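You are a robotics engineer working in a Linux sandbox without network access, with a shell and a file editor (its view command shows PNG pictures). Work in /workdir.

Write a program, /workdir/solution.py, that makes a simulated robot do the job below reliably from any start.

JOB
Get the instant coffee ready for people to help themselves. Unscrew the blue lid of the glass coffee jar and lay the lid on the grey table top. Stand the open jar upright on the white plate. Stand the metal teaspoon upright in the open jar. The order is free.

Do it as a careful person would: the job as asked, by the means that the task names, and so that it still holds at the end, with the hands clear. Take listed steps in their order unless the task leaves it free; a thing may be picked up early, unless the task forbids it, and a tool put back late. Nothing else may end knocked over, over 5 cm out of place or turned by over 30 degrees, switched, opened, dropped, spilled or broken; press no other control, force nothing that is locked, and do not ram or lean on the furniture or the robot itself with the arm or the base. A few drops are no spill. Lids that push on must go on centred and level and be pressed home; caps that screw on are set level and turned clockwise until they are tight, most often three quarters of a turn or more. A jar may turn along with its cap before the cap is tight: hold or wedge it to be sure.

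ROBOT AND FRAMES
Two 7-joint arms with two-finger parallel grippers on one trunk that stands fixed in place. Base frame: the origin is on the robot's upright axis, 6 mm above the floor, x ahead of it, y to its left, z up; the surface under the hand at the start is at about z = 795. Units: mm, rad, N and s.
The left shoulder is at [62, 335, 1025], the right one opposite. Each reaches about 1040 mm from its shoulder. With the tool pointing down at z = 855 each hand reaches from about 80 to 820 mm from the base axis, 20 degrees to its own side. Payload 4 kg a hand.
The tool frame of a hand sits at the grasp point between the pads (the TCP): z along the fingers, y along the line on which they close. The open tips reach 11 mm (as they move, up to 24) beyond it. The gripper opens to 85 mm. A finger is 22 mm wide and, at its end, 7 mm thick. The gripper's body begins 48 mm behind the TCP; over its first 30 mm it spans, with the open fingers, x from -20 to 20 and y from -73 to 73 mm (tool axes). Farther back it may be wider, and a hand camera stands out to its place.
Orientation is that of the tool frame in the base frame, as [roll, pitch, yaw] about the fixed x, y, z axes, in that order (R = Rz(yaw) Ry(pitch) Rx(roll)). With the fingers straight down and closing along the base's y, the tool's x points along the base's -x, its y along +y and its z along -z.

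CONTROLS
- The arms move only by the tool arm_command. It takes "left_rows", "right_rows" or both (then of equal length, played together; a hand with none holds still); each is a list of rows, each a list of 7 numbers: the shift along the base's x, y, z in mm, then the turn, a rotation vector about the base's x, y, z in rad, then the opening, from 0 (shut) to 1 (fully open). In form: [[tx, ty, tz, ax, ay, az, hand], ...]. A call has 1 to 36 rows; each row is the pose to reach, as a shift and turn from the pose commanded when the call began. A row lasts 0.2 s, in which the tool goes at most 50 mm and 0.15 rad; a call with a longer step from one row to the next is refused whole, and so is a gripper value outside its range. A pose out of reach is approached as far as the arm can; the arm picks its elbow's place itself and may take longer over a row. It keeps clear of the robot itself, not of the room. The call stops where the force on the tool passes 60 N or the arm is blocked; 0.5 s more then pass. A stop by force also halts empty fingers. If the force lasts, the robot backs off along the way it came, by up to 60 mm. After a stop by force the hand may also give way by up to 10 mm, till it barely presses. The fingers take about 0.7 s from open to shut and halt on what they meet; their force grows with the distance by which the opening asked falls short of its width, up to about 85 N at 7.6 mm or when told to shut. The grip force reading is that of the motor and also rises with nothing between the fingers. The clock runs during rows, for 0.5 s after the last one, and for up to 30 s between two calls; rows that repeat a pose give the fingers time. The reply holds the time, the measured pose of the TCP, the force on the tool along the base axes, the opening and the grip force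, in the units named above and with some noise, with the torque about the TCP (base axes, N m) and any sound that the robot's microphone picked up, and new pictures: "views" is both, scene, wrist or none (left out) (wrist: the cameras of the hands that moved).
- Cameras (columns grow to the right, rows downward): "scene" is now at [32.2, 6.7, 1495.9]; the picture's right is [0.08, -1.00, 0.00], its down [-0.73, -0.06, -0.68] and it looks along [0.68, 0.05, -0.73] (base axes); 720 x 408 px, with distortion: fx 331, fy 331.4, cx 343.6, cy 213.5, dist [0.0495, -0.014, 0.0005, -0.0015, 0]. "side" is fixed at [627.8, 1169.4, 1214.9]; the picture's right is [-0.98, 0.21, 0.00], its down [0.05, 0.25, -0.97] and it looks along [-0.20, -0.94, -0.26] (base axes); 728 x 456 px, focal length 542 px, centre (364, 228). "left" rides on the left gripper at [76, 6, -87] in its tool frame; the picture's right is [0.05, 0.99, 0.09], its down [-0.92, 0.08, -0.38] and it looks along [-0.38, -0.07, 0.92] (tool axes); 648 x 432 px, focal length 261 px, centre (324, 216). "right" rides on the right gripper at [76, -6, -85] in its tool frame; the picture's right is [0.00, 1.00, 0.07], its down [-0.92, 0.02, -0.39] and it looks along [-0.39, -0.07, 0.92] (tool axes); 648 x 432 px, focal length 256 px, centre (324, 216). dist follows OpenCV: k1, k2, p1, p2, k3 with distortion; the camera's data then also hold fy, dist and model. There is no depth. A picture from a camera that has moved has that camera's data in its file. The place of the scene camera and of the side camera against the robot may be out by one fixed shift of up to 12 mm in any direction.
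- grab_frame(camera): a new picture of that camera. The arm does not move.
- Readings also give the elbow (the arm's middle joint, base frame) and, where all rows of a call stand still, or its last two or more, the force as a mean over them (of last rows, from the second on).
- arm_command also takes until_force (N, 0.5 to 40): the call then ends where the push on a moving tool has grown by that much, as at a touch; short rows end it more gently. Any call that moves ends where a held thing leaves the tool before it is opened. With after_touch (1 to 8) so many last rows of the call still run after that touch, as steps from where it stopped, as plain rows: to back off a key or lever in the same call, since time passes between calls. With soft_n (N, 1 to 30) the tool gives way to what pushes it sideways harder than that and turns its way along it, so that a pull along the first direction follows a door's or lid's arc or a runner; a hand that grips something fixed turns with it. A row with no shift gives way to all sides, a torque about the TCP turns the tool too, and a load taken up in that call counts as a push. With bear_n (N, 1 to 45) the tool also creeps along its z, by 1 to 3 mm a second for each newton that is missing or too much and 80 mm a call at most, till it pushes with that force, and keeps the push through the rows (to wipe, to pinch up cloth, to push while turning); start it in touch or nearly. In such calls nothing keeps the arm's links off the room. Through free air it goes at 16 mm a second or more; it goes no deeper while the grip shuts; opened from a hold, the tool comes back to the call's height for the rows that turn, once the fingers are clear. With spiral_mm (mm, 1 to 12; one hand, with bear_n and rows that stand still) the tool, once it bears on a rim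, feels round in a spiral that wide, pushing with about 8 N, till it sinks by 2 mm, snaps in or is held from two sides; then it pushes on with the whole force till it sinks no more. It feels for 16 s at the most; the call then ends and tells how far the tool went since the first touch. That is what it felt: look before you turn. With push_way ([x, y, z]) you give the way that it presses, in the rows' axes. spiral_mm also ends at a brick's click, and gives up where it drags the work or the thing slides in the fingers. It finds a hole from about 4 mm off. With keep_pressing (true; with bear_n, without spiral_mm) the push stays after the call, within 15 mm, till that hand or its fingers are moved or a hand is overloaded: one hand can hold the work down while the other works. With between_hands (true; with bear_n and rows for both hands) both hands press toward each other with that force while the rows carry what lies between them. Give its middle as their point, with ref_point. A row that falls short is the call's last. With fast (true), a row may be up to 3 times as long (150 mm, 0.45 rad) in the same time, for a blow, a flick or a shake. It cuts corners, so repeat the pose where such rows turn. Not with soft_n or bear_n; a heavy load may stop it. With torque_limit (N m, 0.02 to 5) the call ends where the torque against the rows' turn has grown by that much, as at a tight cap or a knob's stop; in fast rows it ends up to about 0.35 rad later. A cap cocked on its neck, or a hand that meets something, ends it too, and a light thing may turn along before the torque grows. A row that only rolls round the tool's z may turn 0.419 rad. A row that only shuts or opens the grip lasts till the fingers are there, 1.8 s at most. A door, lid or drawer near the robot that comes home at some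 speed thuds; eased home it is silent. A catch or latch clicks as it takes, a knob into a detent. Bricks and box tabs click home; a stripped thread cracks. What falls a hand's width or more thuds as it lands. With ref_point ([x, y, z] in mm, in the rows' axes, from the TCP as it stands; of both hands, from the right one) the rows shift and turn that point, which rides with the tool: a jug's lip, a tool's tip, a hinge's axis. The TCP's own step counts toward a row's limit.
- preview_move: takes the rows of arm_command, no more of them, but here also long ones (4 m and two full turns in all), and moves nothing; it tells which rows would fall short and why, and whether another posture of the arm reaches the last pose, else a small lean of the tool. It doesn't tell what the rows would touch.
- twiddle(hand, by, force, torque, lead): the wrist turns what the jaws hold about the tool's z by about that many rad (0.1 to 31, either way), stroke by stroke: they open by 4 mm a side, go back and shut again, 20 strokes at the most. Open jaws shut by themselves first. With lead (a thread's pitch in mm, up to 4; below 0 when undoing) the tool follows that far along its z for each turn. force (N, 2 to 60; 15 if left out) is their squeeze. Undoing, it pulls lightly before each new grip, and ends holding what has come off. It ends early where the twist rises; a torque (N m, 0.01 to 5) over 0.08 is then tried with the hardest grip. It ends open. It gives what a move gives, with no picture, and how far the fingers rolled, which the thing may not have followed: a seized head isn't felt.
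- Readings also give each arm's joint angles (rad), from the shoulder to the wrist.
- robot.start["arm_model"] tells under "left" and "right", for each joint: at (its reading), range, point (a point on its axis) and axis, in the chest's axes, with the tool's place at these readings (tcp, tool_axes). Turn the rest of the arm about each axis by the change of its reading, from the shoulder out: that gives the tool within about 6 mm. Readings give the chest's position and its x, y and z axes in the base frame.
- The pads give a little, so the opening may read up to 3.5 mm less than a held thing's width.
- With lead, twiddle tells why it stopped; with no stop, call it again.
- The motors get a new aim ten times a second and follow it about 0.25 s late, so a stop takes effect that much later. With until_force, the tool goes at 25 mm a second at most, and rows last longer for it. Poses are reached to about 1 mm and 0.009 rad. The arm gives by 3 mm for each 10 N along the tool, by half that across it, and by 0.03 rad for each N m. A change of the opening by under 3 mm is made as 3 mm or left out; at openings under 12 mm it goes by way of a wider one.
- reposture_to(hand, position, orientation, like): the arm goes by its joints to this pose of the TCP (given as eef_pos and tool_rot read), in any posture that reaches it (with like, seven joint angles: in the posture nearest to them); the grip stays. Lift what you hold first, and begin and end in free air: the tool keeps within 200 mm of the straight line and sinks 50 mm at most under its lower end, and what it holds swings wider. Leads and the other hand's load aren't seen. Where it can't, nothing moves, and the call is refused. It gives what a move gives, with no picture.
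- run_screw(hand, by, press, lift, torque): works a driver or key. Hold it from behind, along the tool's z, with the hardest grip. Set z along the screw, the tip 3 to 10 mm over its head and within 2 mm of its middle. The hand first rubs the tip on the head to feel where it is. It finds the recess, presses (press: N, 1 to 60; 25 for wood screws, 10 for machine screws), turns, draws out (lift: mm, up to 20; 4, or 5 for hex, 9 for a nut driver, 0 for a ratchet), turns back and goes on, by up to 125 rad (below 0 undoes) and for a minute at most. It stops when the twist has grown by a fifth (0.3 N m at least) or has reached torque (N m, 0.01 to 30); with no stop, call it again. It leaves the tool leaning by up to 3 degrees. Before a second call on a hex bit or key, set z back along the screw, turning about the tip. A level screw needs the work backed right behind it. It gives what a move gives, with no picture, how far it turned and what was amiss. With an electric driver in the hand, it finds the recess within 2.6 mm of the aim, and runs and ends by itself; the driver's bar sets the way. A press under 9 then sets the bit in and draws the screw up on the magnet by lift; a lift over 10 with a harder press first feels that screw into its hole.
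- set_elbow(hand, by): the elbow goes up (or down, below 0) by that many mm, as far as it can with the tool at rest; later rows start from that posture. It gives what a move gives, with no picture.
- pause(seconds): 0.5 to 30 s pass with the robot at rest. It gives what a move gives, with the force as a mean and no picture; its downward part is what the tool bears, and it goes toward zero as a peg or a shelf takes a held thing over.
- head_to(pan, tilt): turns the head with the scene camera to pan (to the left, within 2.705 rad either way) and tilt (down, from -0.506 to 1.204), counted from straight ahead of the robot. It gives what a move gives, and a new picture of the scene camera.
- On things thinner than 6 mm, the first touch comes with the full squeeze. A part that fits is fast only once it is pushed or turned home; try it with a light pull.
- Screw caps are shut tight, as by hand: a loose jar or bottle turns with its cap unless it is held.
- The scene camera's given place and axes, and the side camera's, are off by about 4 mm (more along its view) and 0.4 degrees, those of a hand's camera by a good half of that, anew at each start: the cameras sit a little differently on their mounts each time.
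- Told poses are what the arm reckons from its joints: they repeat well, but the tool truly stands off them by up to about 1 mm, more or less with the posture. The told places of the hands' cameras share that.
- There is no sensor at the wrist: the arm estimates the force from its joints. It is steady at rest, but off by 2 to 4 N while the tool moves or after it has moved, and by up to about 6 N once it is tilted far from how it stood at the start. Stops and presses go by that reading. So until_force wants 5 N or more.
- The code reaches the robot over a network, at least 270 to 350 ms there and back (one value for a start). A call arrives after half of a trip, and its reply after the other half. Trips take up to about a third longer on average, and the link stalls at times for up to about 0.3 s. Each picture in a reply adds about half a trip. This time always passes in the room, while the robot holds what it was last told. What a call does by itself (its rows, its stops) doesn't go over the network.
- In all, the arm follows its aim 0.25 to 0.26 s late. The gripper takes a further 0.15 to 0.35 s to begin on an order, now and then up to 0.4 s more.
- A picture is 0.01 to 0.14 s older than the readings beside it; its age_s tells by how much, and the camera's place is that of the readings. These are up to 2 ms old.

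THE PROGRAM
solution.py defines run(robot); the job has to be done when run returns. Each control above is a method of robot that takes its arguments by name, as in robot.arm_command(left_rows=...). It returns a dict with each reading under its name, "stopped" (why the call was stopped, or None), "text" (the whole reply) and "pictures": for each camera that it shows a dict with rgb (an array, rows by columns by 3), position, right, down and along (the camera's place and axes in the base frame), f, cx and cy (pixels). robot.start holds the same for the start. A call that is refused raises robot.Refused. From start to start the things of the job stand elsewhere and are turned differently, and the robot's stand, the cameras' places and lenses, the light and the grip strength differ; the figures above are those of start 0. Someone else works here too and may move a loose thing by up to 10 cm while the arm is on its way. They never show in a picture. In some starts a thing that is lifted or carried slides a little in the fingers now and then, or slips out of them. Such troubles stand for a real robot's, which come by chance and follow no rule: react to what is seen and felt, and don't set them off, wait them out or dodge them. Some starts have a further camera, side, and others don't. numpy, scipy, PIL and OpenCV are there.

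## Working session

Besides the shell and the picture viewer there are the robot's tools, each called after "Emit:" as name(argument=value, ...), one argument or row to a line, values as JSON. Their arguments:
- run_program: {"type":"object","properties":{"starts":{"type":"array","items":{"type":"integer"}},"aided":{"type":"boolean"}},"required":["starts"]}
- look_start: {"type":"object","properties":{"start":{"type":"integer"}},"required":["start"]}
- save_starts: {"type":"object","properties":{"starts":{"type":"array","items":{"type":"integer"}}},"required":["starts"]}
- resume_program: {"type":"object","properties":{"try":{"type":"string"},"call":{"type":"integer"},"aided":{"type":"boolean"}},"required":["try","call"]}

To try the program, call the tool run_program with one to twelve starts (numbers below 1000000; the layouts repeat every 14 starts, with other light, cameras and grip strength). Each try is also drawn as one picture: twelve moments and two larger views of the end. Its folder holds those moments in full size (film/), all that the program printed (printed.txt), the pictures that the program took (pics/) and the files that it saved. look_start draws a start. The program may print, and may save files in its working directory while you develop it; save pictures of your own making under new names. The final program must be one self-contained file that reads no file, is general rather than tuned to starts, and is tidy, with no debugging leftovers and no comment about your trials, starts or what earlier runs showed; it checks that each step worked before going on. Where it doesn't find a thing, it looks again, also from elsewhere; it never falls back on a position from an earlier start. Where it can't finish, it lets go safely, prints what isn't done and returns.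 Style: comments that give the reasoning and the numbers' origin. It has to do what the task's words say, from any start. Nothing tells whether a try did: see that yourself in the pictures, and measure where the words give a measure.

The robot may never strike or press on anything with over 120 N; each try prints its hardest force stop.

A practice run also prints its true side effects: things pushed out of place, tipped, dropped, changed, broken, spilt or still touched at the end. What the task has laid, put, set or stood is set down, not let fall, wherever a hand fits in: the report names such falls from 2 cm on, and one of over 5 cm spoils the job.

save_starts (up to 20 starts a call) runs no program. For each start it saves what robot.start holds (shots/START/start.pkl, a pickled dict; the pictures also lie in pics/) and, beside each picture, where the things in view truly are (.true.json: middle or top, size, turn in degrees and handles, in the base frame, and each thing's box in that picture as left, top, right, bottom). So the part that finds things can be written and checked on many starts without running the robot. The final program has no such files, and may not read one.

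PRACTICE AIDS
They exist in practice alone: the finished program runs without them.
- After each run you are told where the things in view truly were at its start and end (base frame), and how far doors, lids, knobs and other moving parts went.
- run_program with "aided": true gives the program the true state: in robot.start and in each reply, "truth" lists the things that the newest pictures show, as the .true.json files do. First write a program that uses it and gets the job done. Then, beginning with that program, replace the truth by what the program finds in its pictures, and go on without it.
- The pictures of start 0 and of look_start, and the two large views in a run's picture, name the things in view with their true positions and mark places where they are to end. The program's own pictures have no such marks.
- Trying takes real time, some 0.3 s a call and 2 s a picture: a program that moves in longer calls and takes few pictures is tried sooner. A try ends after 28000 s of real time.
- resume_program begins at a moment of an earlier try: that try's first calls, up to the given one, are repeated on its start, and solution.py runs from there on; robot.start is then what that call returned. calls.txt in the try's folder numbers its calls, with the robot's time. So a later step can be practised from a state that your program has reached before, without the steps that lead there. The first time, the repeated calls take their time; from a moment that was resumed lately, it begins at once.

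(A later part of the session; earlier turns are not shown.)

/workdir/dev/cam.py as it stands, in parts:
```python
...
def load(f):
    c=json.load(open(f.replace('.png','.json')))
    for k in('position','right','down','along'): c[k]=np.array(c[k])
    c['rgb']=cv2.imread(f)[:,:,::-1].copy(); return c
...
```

```bash
cd /workdir && ls && ls dev runs | head -80 && cat dev/lib0.py && cat dev/cam.py && cat mont.py show.py
```

```text
dev
mont.py
pics
runs
shots
show.py
solution.py
start0
dev:
cam.py
e1.py
e2.py
e3.py
e4.py
e5.py
e6.py
e7.py
e8.py
lib0.py
model0.py
t1.py

runs:
002_start0
003_start0
004_start2
005_start2
006_start0
007_start0
008_start0
009_start0
010_start0
011_start0
011_start1
011_start10
011_start11
011_start2
011_start3
011_start4
011_start5
011_start6
011_start7
011_start8
011_start9
import numpy as np, cv2, pickle
from scipy.spatial.transform import Rotation as Rot
UP=np.array([0,0,1.])
def unit(v):
    v=np.asarray(v,float); return v/np.linalg.norm(v)
def frame(z,x):
    z=unit(z); x=np.asarray(x,float); x=unit(x-z*(x@z)); return np.column_stack([x,np.cross(z,x),z])
def rv(v): return Rot.from_rotvec(v).as_matrix()
def head(a): return np.array([np.cos(a),np.sin(a),0])
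class Kin:
    def __init__(s,start,hand):
        m=start['arm_model'][hand]; C=np.array(start['chest axes']).T; c=np.array(start['chest position'])
        s.at=np.array(m['at']); s.rng=np.array(m['range'])
        s.pt=np.array(m['point'])@C.T+c; s.ax=np.array(m['axis'])@C.T; s.ax/=np.linalg.norm(s.ax,axis=1)[:,None]
        s.tcp=C@np.array(m['tcp'])+c; s.R=C@np.array(m['tool_axes']).T
    def fk(s,q):
        R=np.eye(3); t=np.zeros(3); P=[];A=[]
        Rs=Rot.from_rotvec(s.ax*(np.asarray(q)-s.at)[:,None]).as_matrix()
        for i in range(7):
            P.append(R@s.pt[i]+t); A.append(R@s.ax[i])
            t=t+R@(s.pt[i]-Rs[i]@s.pt[i]); R=R@Rs[i]
        return R@s.tcp+t,R@s.R,np.array(P),np.array(A)
    def ik(s,p,R,q,n=60):
        q=np.array(q,float)
        for _ in range(n):
            p0,R0,P,A=s.fk(q)
            e=np.r_[(p-p0)/300,Rot.from_matrix(R@R0.T).as_rotvec()]
            if np.linalg.norm(e)<2e-3: return q,True
            J=np.vstack([np.cross(A,p0-P).T/300,A.T])
            d=J.T@np.linalg.solve(J@J.T+0.003*np.eye(6),e)
            d*=min(1,0.4/np.abs(d).max())
            q=np.clip(q+d,s.rng[:,0]+.02,s.rng[:,1]-.02)
        return q,False
class Bot:
    def __init__(s,robot):
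        s.r=robot; s.last=robot.start; s.grip={h:min(1,robot.start[h+'_grip_width']/85) if robot.start[h+'_grasp_force']<10 else 0. for h in('left','right')}
        s.n=0
    def pose(s,h): return np.array(s.last[h+'_eef_pos']),Rot.from_euler('xyz',s.last[h+'_tool_rot']).as_matrix()
    def call(s,name,**k):
        s.last=getattr(s.r,name)(**k); return s.last
    def rep(s,h,tag=''):
        l=s.last; print(tag,h,'t',l['time_s'],l[h+'_eef_pos'],l[h+'_tool_rot'],'F',l[h+'_ft_force'],'M',l[h+'_moment'],'w',l[h+'_grip_width'],l[h+'_grasp_force'],'q',l[h+'_joint angles'],'stop',l['stopped'])
    def move(s,h,p=None,R=None,g=None,step=40,astep=.13,hold=0,**k):
        p0,R0=s.pose(h); p=p0 if p is None else np.asarray(p,float); R=R0 if R is None else R
        if g is not None: s.grip[h]=g
        while True:
            p0,R0=s.pose(h)
            d=p-p0; w=Rot.from_matrix(R@R0.T).as_rotvec()
            n=int(max(1,np.ceil(np.linalg.norm(d)/step),np.ceil(np.linalg.norm(w)/astep)))
            rows=[[*(d*i/n),*(w*i/n),s.grip[h]] for i in range(1,n+1)]
            rows+=[rows[-1]]*hold
            s.call('arm_command',**{h+'_rows':[[float(x) for x in r] for r in rows[:36]]},**k)
            if n<=36 or s.last['stopped']: break
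        s.rep(h,'move err %.1f'%np.linalg.norm(s.pose(h)[0]-p))
        return s.last
    def jaw(s,h,g,n=2):
        s.grip[h]=g; s.call('arm_command',**{h+'_rows':[[0,0,0,0,0,0,g]]*n}); s.rep(h,'jaw')
    def repost(s,h,p,R,like=None):
        k={} if like is None else {'like':[float(x) for x in like]}
        s.call('reposture_to',hand=h,position=[float(x) for x in p],orientation=[float(x) for x in Rot.from_matrix(R).as_euler('xyz')],**k); s.rep(h,'repost')
    def shot(s,c):
        r=s.r.grab_frame(camera=c); s.n+=1
        pickle.dump(r,open(f'shot{s.n:02d}_{c}.pkl','wb'))
        for t in r.get('truth',[]) or []:
            if t['name'] in SHOW: print('   truth',{k:v for k,v in t.items() if k not in('box',)})
        return r
def truth(r): return {t['name']:t for t in r['truth']}
import warnings; warnings.filterwarnings('ignore')
def wrap(a): return (a+np.pi)%(2*np.pi)-np.pi
def postures(kin,p,R,psis=np.radians(np.arange(-60,61,15))):
    p0,R0,P,A=kin.fk(np.zeros(7))
    sg=np.sign([A[i,2 if i%2==0 else 1] for i in range(7)])
    S=np.array([P[0,0],P[0,1],P[1,2]]); L1=P[3,2]-P[1,2]; L2=P[5,2]-P[3,2]; L3=p0[2]-P[5,2]
    W=p-L3*R[:,2]; d=np.linalg.norm(W-S); u=(W-S)/d
    c=(d*d-L1*L1-L2*L2)/(2*L1*L2)
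    if abs(c)>=1: return []
    a4=np.arccos(c); a=(d*d+L1*L1-L2*L2)/(2*d); h=np.sqrt(L1*L1-a*a)
    v=unit(UP-u*u[2]); w=np.cross(v,u); out=[]
    for psi in psis:
        E=a*u+h*(np.cos(psi)*v+np.sin(psi)*w)
        for s in (1,-1):
            a1=np.arctan2(s*E[1],s*E[0]); a2=s*np.arccos(E[2]/L1)
            f=Rot.from_euler('ZY',[a1,a2]).inv().apply(W-S-E); a3=np.arctan2(f[1],f[0])
            a5,a6,a7=(Rot.from_euler('ZY',[a3,a4]).inv()*Rot.from_euler('ZY',[a1,a2]).inv()*Rot.from_matrix(R@R0.T)).as_euler('ZYZ')
            for t in (0,1):
                q=wrap(np.array([a1,a2,a3,a4,a5+t*np.pi,a6*(1-2*t),a7+t*np.pi]))*sg
                m=np.minimum(q-kin.rng[:,0],kin.rng[:,1]-q).min()
                if m>0: out.append((abs(psi)+.3*(abs(q[0])+abs(q[2])+abs(q[4]))+max(0,.4-m)*5,q))
    return [q for _,q in sorted(out,key=lambda x:x[0])]
SHOW=('teaspoon',)
import numpy as np, cv2, json
def load(f):
    c=json.load(open(f.replace('.png','.json')))
    for k in('position','right','down','along'): c[k]=np.array(c[k])
    c['rgb']=cv2.imread(f)[:,:,::-1].copy(); return c
def project(c,P):
    d=np.asarray(P,float)-c['position']; z=d@c['along']; x=d@c['right']/z; y=d@c['down']/z
    if 'dist' in c:
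        k1,k2,p1,p2,k3=c['dist']; r=x*x+y*y; g=1+r*(k1+r*(k2+r*k3))
        x,y=x*g+2*p1*x*y+p2*(r+2*x*x),y*g+p1*(r+2*y*y)+2*p2*x*y
    return np.stack([c['f']*x+c['cx'],c.get('fy',c['f'])*y+c['cy']],-1)
def ortho(c,o,ex,ey,xr,yr,s,grid=20):
    xs=np.arange(xr[0],xr[1],1/s); ys=np.arange(yr[0],yr[1],1/s)
    P=np.array(o)+xs[None,:,None]*np.array(ex)+ys[:,None,None]*np.array(ey)
    uv=project(c,P).astype(np.float32)-.5
    im=cv2.remap(c['rgb'],uv[...,0],uv[...,1],cv2.INTER_CUBIC)
    if grid:
        g=im.copy()
        for x in range(-1000,1000,grid):
            cv2.line(g,(int((x-xr[0])*s),0),(int((x-xr[0])*s),9999),(255,0,0) if x==0 else (0,255,0),1)
            cv2.line(g,(0,int((x-yr[0])*s)),(9999,int((x-yr[0])*s)),(255,0,0) if x==0 else (0,255,0),1)
        im=cv2.addWeighted(im,.7,g,.3,0)
    return im
import sys
from PIL import Image, ImageDraw
# mont.py out cols scale files...
out,cols,sc=sys.argv[1],int(sys.argv[2]),float(sys.argv[3]); fs=sys.argv[4:]
ims=[Image.open(f).convert('RGB') for f in fs]
w=int(max(i.width for i in ims)*sc); h=int(max(i.height for i in ims)*sc)
W=Image.new('RGB',(w*cols,h*((len(ims)+cols-1)//cols)))
for k,(i,f) in enumerate(zip(ims,fs)):
    i=i.resize((int(i.width*sc),int(i.height*sc)),Image.LANCZOS); ImageDraw.Draw(i).text((3,3),'/'.join(f.split('/')[-3:]),fill=(255,255,0),stroke_width=1,stroke_fill=(0,0,0))
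    W.paste(i,(w*(k%cols),h*(k//cols)))
W.save(out)
import pickle,json,glob,sys
import numpy as np
from PIL import Image
for s in range(20):
    d=pickle.load(open(f'shots/{s}/start.pkl','rb'))
    th={}
    for f in glob.glob(f'shots/{s}/pics/*.true.json'):
        for t in json.load(open(f))['things']: th[t['name']]=t
    print('==',s,d['left_eef_pos'],d['right_eef_pos'],d['head pan, tilt'],list(d['pictures']), d['pictures']['scene']['rgb'].shape,d['pictures']['scene']['f'],d['pictures']['left']['rgb'].shape,d['pictures']['left']['f'], d['chest position'])
    for n,t in sorted(th.items()):
        print('  ',n,{k:v for k,v in t.items() if k not in('name','box','corners','own_corners')})
```

```bash
cd /workdir && for f in dev/e3.py dev/e5.py dev/e6.py dev/e7.py dev/e8.py; do echo "#### $f"; cat $f; done; ls runs/011_start0 runs/011_start0/pics
```

```text
#### dev/e3.py
def run(robot):
    b=Bot(robot); print(robot.start.keys())
    kl=Kin(START0,'left'); kr=Kin(START0,'right')
    J=np.array([611.5,29,794.5])
    R=frame(-UP,head(0.6))
    b.move('right',J+UP*230,R); b.shot('right')
    b.move('right',J+UP*162,R,step=15); b.shot('right'); b.shot('left'); b.shot('side')
    b.call('twiddle',hand='right',by=-12,force=40,torque=3,lead=-3); print(b.last['text'])
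    b.shot('right'); b.shot('left'); b.shot('side')
#### dev/e5.py
def run(robot):
    b=Bot(robot)
    z0=794.5; J=np.array([610.,28.5,z0])
    a=head(np.radians(92)); S=np.array([661,-61,z0]); G=S-25*a
    R=frame(-UP,-a)
    b.move('right',G+UP*200,R,g=.3)
    b.move('right',G+UP*60,R)
    b.move('right',G+UP*10,R,step=4,until_force=6)
    p=b.pose('right')[0]; b.move('right',[G[0],G[1],p[2]+2],R)
    b.jaw('right',0); b.shot('right')
    b.move('right',G+UP*100,R); b.shot('right')
    b.move('right',G+[0,-60,200])
    R=frame(head(1.0),UP)
    b.move('right',J-head(1.0)*100+UP*300,R); b.shot('right'); b.shot('side')
    P=J-head(1.0)*20
    b.move('right',P+UP*280,R); b.shot('right'); b.shot('side')
    b.move('right',P+UP*185,R,step=4,until_force=5); b.shot('right'); b.shot('left'); b.shot('side')
    b.jaw('right',.3); b.shot('right'); b.shot('left'); b.shot('side')
    b.jaw('right',1); b.shot('right');
    b.move('right',b.pose('right')[0]-head(1.0)*100); b.shot('right'); b.shot('left'); b.shot('side')
#### dev/e6.py
def run(robot):
    b=Bot(robot); kl=Kin(robot.start,'left'); kr=Kin(robot.start,'right')
    z0=794.5; J=np.array([610.,28.5,z0])
    b.jaw('left',1); b.move('left',b.pose('left')[0]-head(-1)*90); b.move('left',b.pose('left')[0]+UP*200)
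    a=head(np.radians(92)); S=np.array([661,-61,z0]); G=S-8*a
    R=frame(-UP,-a)
    b.move('right',G+UP*200,R,g=.3)
    b.move('right',G+UP*40,R)
    b.move('right',G+UP*10,R,step=2,until_force=6)
    p=b.pose('right')[0]; b.move('right',[G[0],G[1],p[2]+2],R)
    b.jaw('right',0); b.shot('right')
    b.move('right',G+UP*100,R); b.shot('right')
    b.move('right',G+[0,-100,200])
    d=head(0.9); RA=frame(d,UP); H=np.array([540,-80,z0+200]); pa=H-15*d
    b.repost('right',pa,RA,postures(kr,pa,RA)[0]); b.shot('right')
    RB=frame(-UP,head(0.9-np.pi/2)); pb=H+UP*120
    b.repost('left',pb+[0,200,0],RB,postures(kl,pb+[0,200,0],RB)[0])
    H=np.array([520,0,z0+170]); pa=H-15*d; pb=H+UP*110
    b.move('right',pa,RA)
    b.move('left',pb,RB,g=.5); b.shot('left'); b.shot('right'); b.shot('side')
    b.jaw('left',0)
    b.move('left',H+UP*60,RB,step=2,until_force=5); b.shot('left'); b.shot('right')
    p=b.pose('left')[0]; b.move('left',p+UP*5); b.jaw('left',.4); b.move('left',p-UP*18,step=8); b.shot('left'); b.shot('right')
    b.jaw('left',0); b.shot('left'); b.rep('right'); b.jaw('right',.5); b.rep('left')
    b.move('right',pa-60*d,step=15); b.shot('left'); b.shot('right')
    b.move('right',pa+[0,-200,0]); b.shot('right')
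    b.move('left',[520,0,z0+330]); b.shot('left')
    b.move('left',J+UP*325); b.shot('left'); b.shot('right'); b.shot('side')
#### dev/e7.py
SHOW=('teaspoon','coffee jar')
def run(robot):
    b=Bot(robot); kl=Kin(robot.start,'left'); kr=Kin(robot.start,'right')
    b.call('set_elbow',hand='right',by=300); b.rep('right')
    z0=794.5; J=np.array([610.,29,z0]); r=unit((J-[60,330,0])*[1,1,0])
    def pose(t,depth):
        z=-UP*np.cos(t)+r*np.sin(t); R=frame(z,r); M=J+UP*163
        return M+z*(depth-142)-R[:,1]*6*(1-depth/150),R
    b.move('left',*pose(.25,-15)); b.shot('left'); b.shot('right')
    b.move('left',*pose(.2,60),step=4,until_force=5); b.shot('left'); b.shot('right')
    b.move('left',*pose(.1,130),step=4,until_force=5); b.shot('left'); b.shot('right')
    b.move('left',*pose(.1,160),step=2,until_force=5); b.shot('left'); b.shot('right')
    b.jaw('left',.12); b.shot('left')
    b.jaw('left',.2); b.shot('left')
    b.jaw('left',.3); b.shot('left')
    b.jaw('left',.4); b.shot('left')
    b.jaw('left',.15)
    b.move('left',*pose(.1,60),step=10); b.shot('left'); b.shot('right')
    b.jaw('left',1); b.move('left',J+UP*240-76*r,frame(-UP,r)); b.shot('left')
#### dev/e8.py
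SHOW=()
def run(robot):
    b=Bot(robot); K={h:Kin(robot.start,h) for h in('left','right')}
    def view(x,y,z,t): 
        t=np.radians(t); return np.array([x,y,z],float),frame([np.sin(t),0,-np.cos(t)],[1,0,0])
    for h,s in(('left',1),('right',-1)):
        p,R=view(400,s*340,1200,12); b.repost(h,p,R,postures(K[h],p,R)[0])
    b.shot('left'); b.shot('right')
    for h,s in(('left',1),('right',-1)): b.move(h,*view(520,s*140,1200,16))
    b.shot('left'); b.shot('right')
    for h,s in(('left',1),('right',-1)): b.move(h,*view(640,s*340,1180,25))
    b.shot('left'); b.shot('right')
    r=robot.head_to(pan=0,tilt=.95); pickle.dump(r,open('shot07_scene.pkl','wb'))
runs/011_start0:
calls.txt
film
film.png
pics
printed.txt
shot01_left.pkl
shot02_right.pkl
shot03_left.pkl
shot04_right.pkl
shot05_left.pkl
shot06_right.pkl
shot07_scene.pkl
solution.py

runs/011_start0/pics:
000_left.json
000_left.png
000_right.json
000_right.png
000_scene.json
000_scene.png
000_side.json
000_side.png
005_left.json
005_left.png
006_right.json
006_right.png
010_left.json
010_left.png
011_right.json
011_right.png
015_left.json
015_left.png
016_right.json
016_right.png
017_scene.json
017_scene.png
```

```bash
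cd /workdir && python mont.py pics/a.png 3 0.85 runs/011_start0/pics/{005_left,006_right,010_left,011_right,015_left,016_right,017_scene}.png runs/011_start3/pics/{010_left,017_scene}.png
```

```text
(no output)
```

View /workdir/pics/a.png

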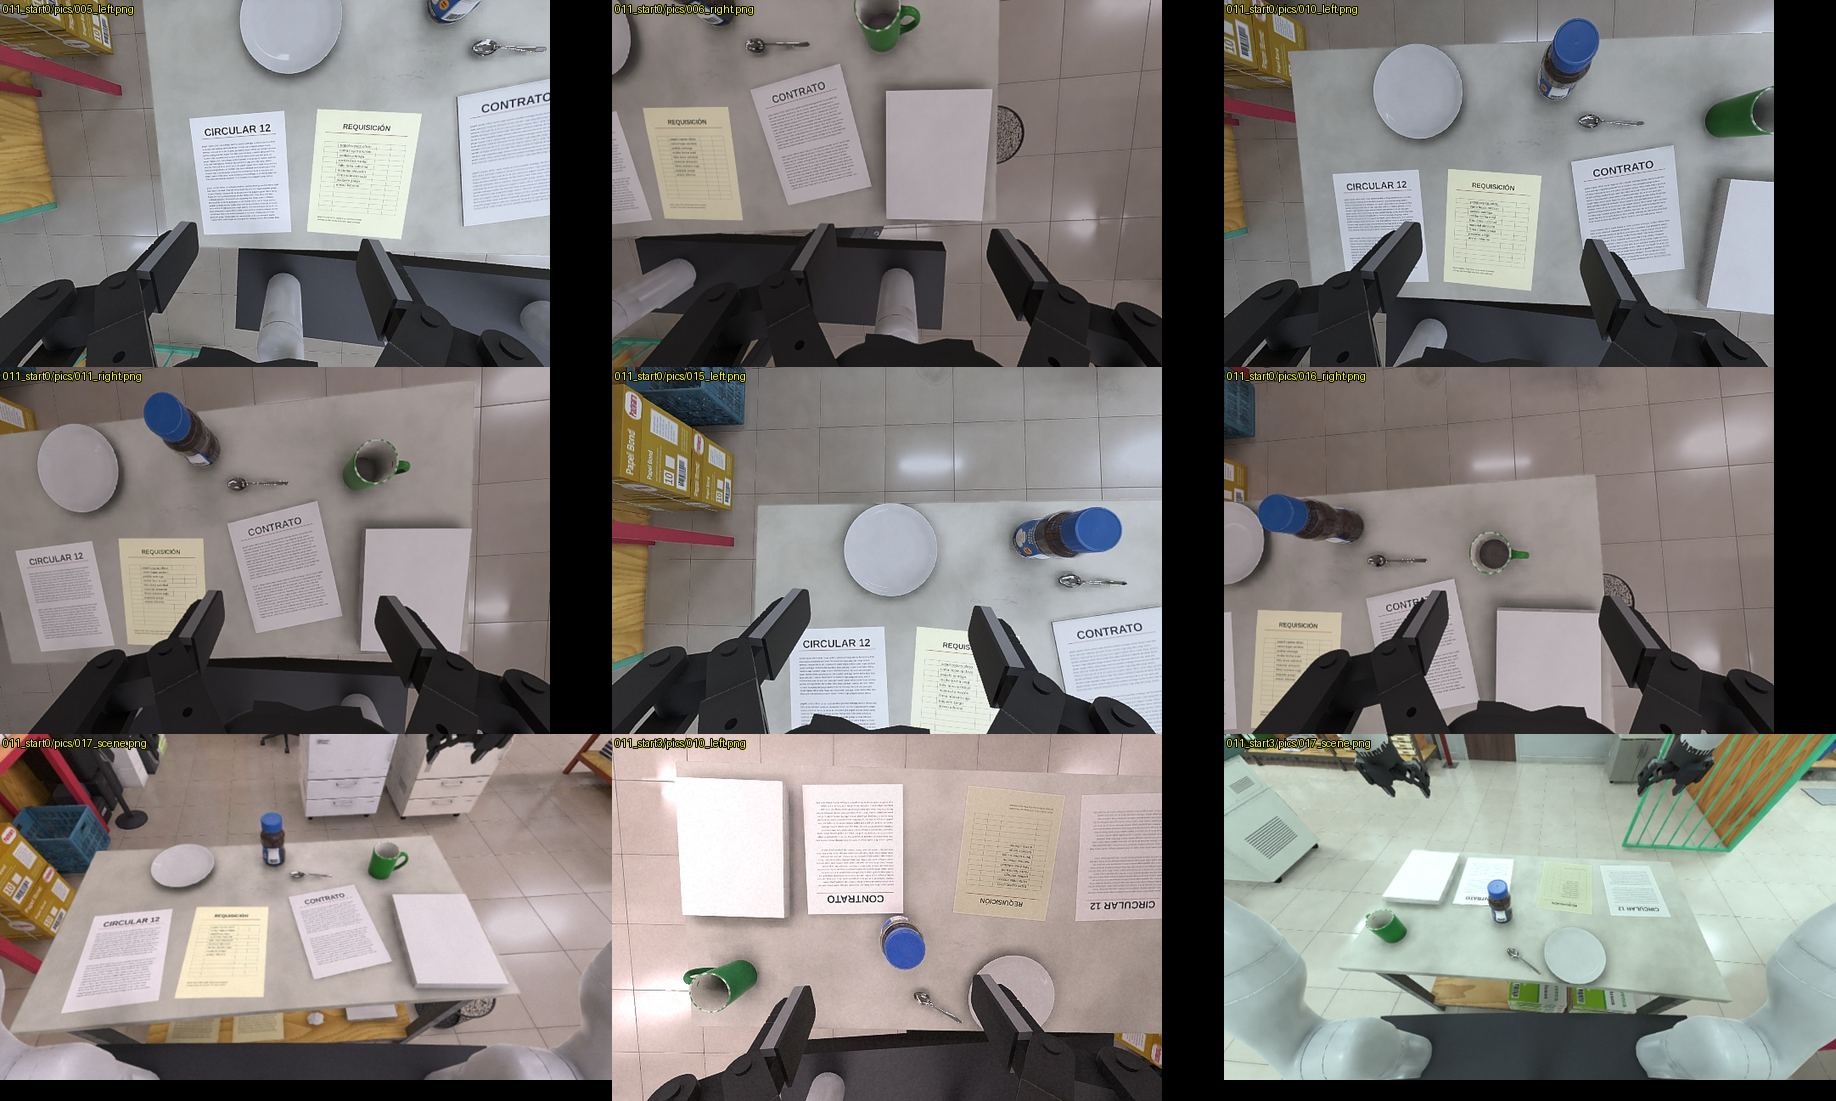

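```bash
cd /workdir && python mont.py pics/a.png 3 0.85 $(for s in 0 1 2 3 4 5 6 7 8 9 10 11; do echo runs/011_start$s/pics/017_scene.png; done); python mont.py pics/b.png 3 0.9 $(for s in 0 1 2 3 4 5 6 7 8 9 10 11; do echo runs/011_start$s/pics/011_right.png; done); python - <<'E'
import pickle,glob,json
for s in range(14):
    d=pickle.load(open(f'shots/{s}/start.pkl','rb'))
    th={}
    for f in glob.glob(f'shots/{s}/pics/*.true.json'):
        for t in json.load(open(f))['things']: th[t['name']]=t
    print(s,d['left_eef_pos'],d['right_eef_pos'],' | '.join(f"{n[:6]} {th[n].get('centre') or th[n].get('top')} {th[n].get('yaw')}" for n in('coffee jar','side plate','teaspoon','mug','blank paper block','sorting table top') if n in th))
E
```

```text
0 [334.1, 173.1, 1227.6] [369.2, -70.2, 1148.5] coffee [738.0, 64.0, 876.0] -178.0 | side p [694.0, 361.0, 804.0] 163.0 | teaspo [661.0, -61.0, 802.0] 92.0 | sortin [524.0, 60.0, 795.0] -85.0
1 [291.4, 237.7, 1248.4] [374.9, -32.9, 1188.2] coffee [572.0, 147.0, 885.0] -58.0 | side p [636.0, 339.0, 813.0] 102.0 | teaspo [623.0, -104.0, 810.0] -3.0 | sortin [462.0, -41.0, 803.0] -89.0
2 [351.8, 133.0, 1203.7] [358.1, -116.5, 1161.7] coffee [643.0, 52.0, 889.0] -67.0 | side p [709.0, 257.0, 818.0] 179.0 | teaspo [728.0, -281.0, 815.0] 107.0 | sortin [502.0, -31.0, 808.0] -96.0
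3 [319.4, 199.2, 1204.0] [361.3, -102.9, 1155.4] coffee [490.0, 115.0, 883.0] 179.0 | side p [325.0, -136.0, 811.0] -96.0 | teaspo [304.0, 31.0, 808.0] 53.0 | sortin [542.0, -1.0, 801.0] 85.0
4 [368.0, 77.3, 1162.1] [391.3, -241.7, 1184.8] coffee [678.0, -154.0, 889.0] -7.0 | side p [663.0, 181.0, 818.0] -128.0 | teaspo [531.0, -125.0, 815.0] 70.0 | sortin [457.0, -55.0, 808.0] -91.0
5 [364.0, 281.6, 1152.8] [456.7, -52.4, 1153.3] coffee [436.0, 226.0, 881.0] 20.0 | side p [430.0, -225.0, 809.0] 99.0 | teaspo [413.0, 70.0, 806.0] 104.0 | mug [433.0, 394.0, 847.0] 81.0 | sortin [597.0, -17.0, 799.0] 87.0
6 [337.6, 165.9, 1206.7] [414.2, -199.8, 1161.5] coffee [743.0, -47.0, 889.0] -55.0 | side p [748.0, 311.0, 817.0] -140.0 | teaspo [665.0, -260.0, 815.0] -125.0 | blank  [386.0, -443.0, 822.0] -93.0 | sortin [529.0, 14.0, 808.0] -93.0
7 [353.2, 129.2, 1154.0] [396.2, -235.0, 1154.6] coffee [638.0, -32.0, 882.0] -80.0 | side p [746.0, 177.0, 810.0] 36.0 | teaspo [661.0, -301.0, 807.0] 8.0 | blank  [426.0, -491.0, 815.0] -98.0 | sortin [543.0, -26.0, 800.0] -89.0
8 [369.8, 70.2, 1188.7] [372.4, -269.9, 1144.5] coffee [757.0, -219.0, 872.0] -164.0 | side p [691.0, -9.0, 800.0] -67.0 | teaspo [599.0, -363.0, 797.0] 166.0 | blank  [342.0, -459.0, 805.0] -90.0 | sortin [496.0, -26.0, 790.0] -94.0
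9 [355.9, 122.4, 1178.2] [327.9, -184.8, 1206.6] coffee [632.0, -65.0, 872.0] -165.0 | side p [646.0, 331.0, 800.0] -25.0 | teaspo [601.0, -222.0, 797.0] 165.0 | sortin [454.0, -9.0, 790.0] -91.0
10 [426.8, 172.6, 1153.7] [417.1, -193.4, 1153.4] coffee [724.0, -105.0, 881.0] 75.0 | side p [751.0, 166.0, 809.0] 43.0 | teaspo [849.0, -149.0, 807.0] -95.0 | sortin [621.0, -125.0, 800.0] -85.0
11 [397.9, 229.8, 1150.9] [368.9, -72.7, 1172.3] coffee [713.0, 47.0, 878.0] -147.0 | side p [627.0, 460.0, 806.0] -12.0 | teaspo [762.0, -126.0, 803.0] -53.0 | sortin [492.0, 92.0, 796.0] -85.0
12 [363.7, 97.2, 1149.7] [331.0, -179.8, 1215.0] coffee [724.0, -82.0, 877.0] -116.0 | side p [804.0, 267.0, 806.0] 74.0 | teaspo [770.0, -281.0, 803.0] 128.0 | sortin [610.0, -96.0, 796.0] -97.0
13 [420.1, 188.9, 1155.5] [353.7, -127.4, 1207.1] coffee [684.0, -80.0, 883.0] -60.0 | side p [717.0, 375.0, 811.0] 169.0 | teaspo [603.0, -205.0, 808.0] 82.0 | sortin [513.0, 0.0, 801.0] -94.0
```

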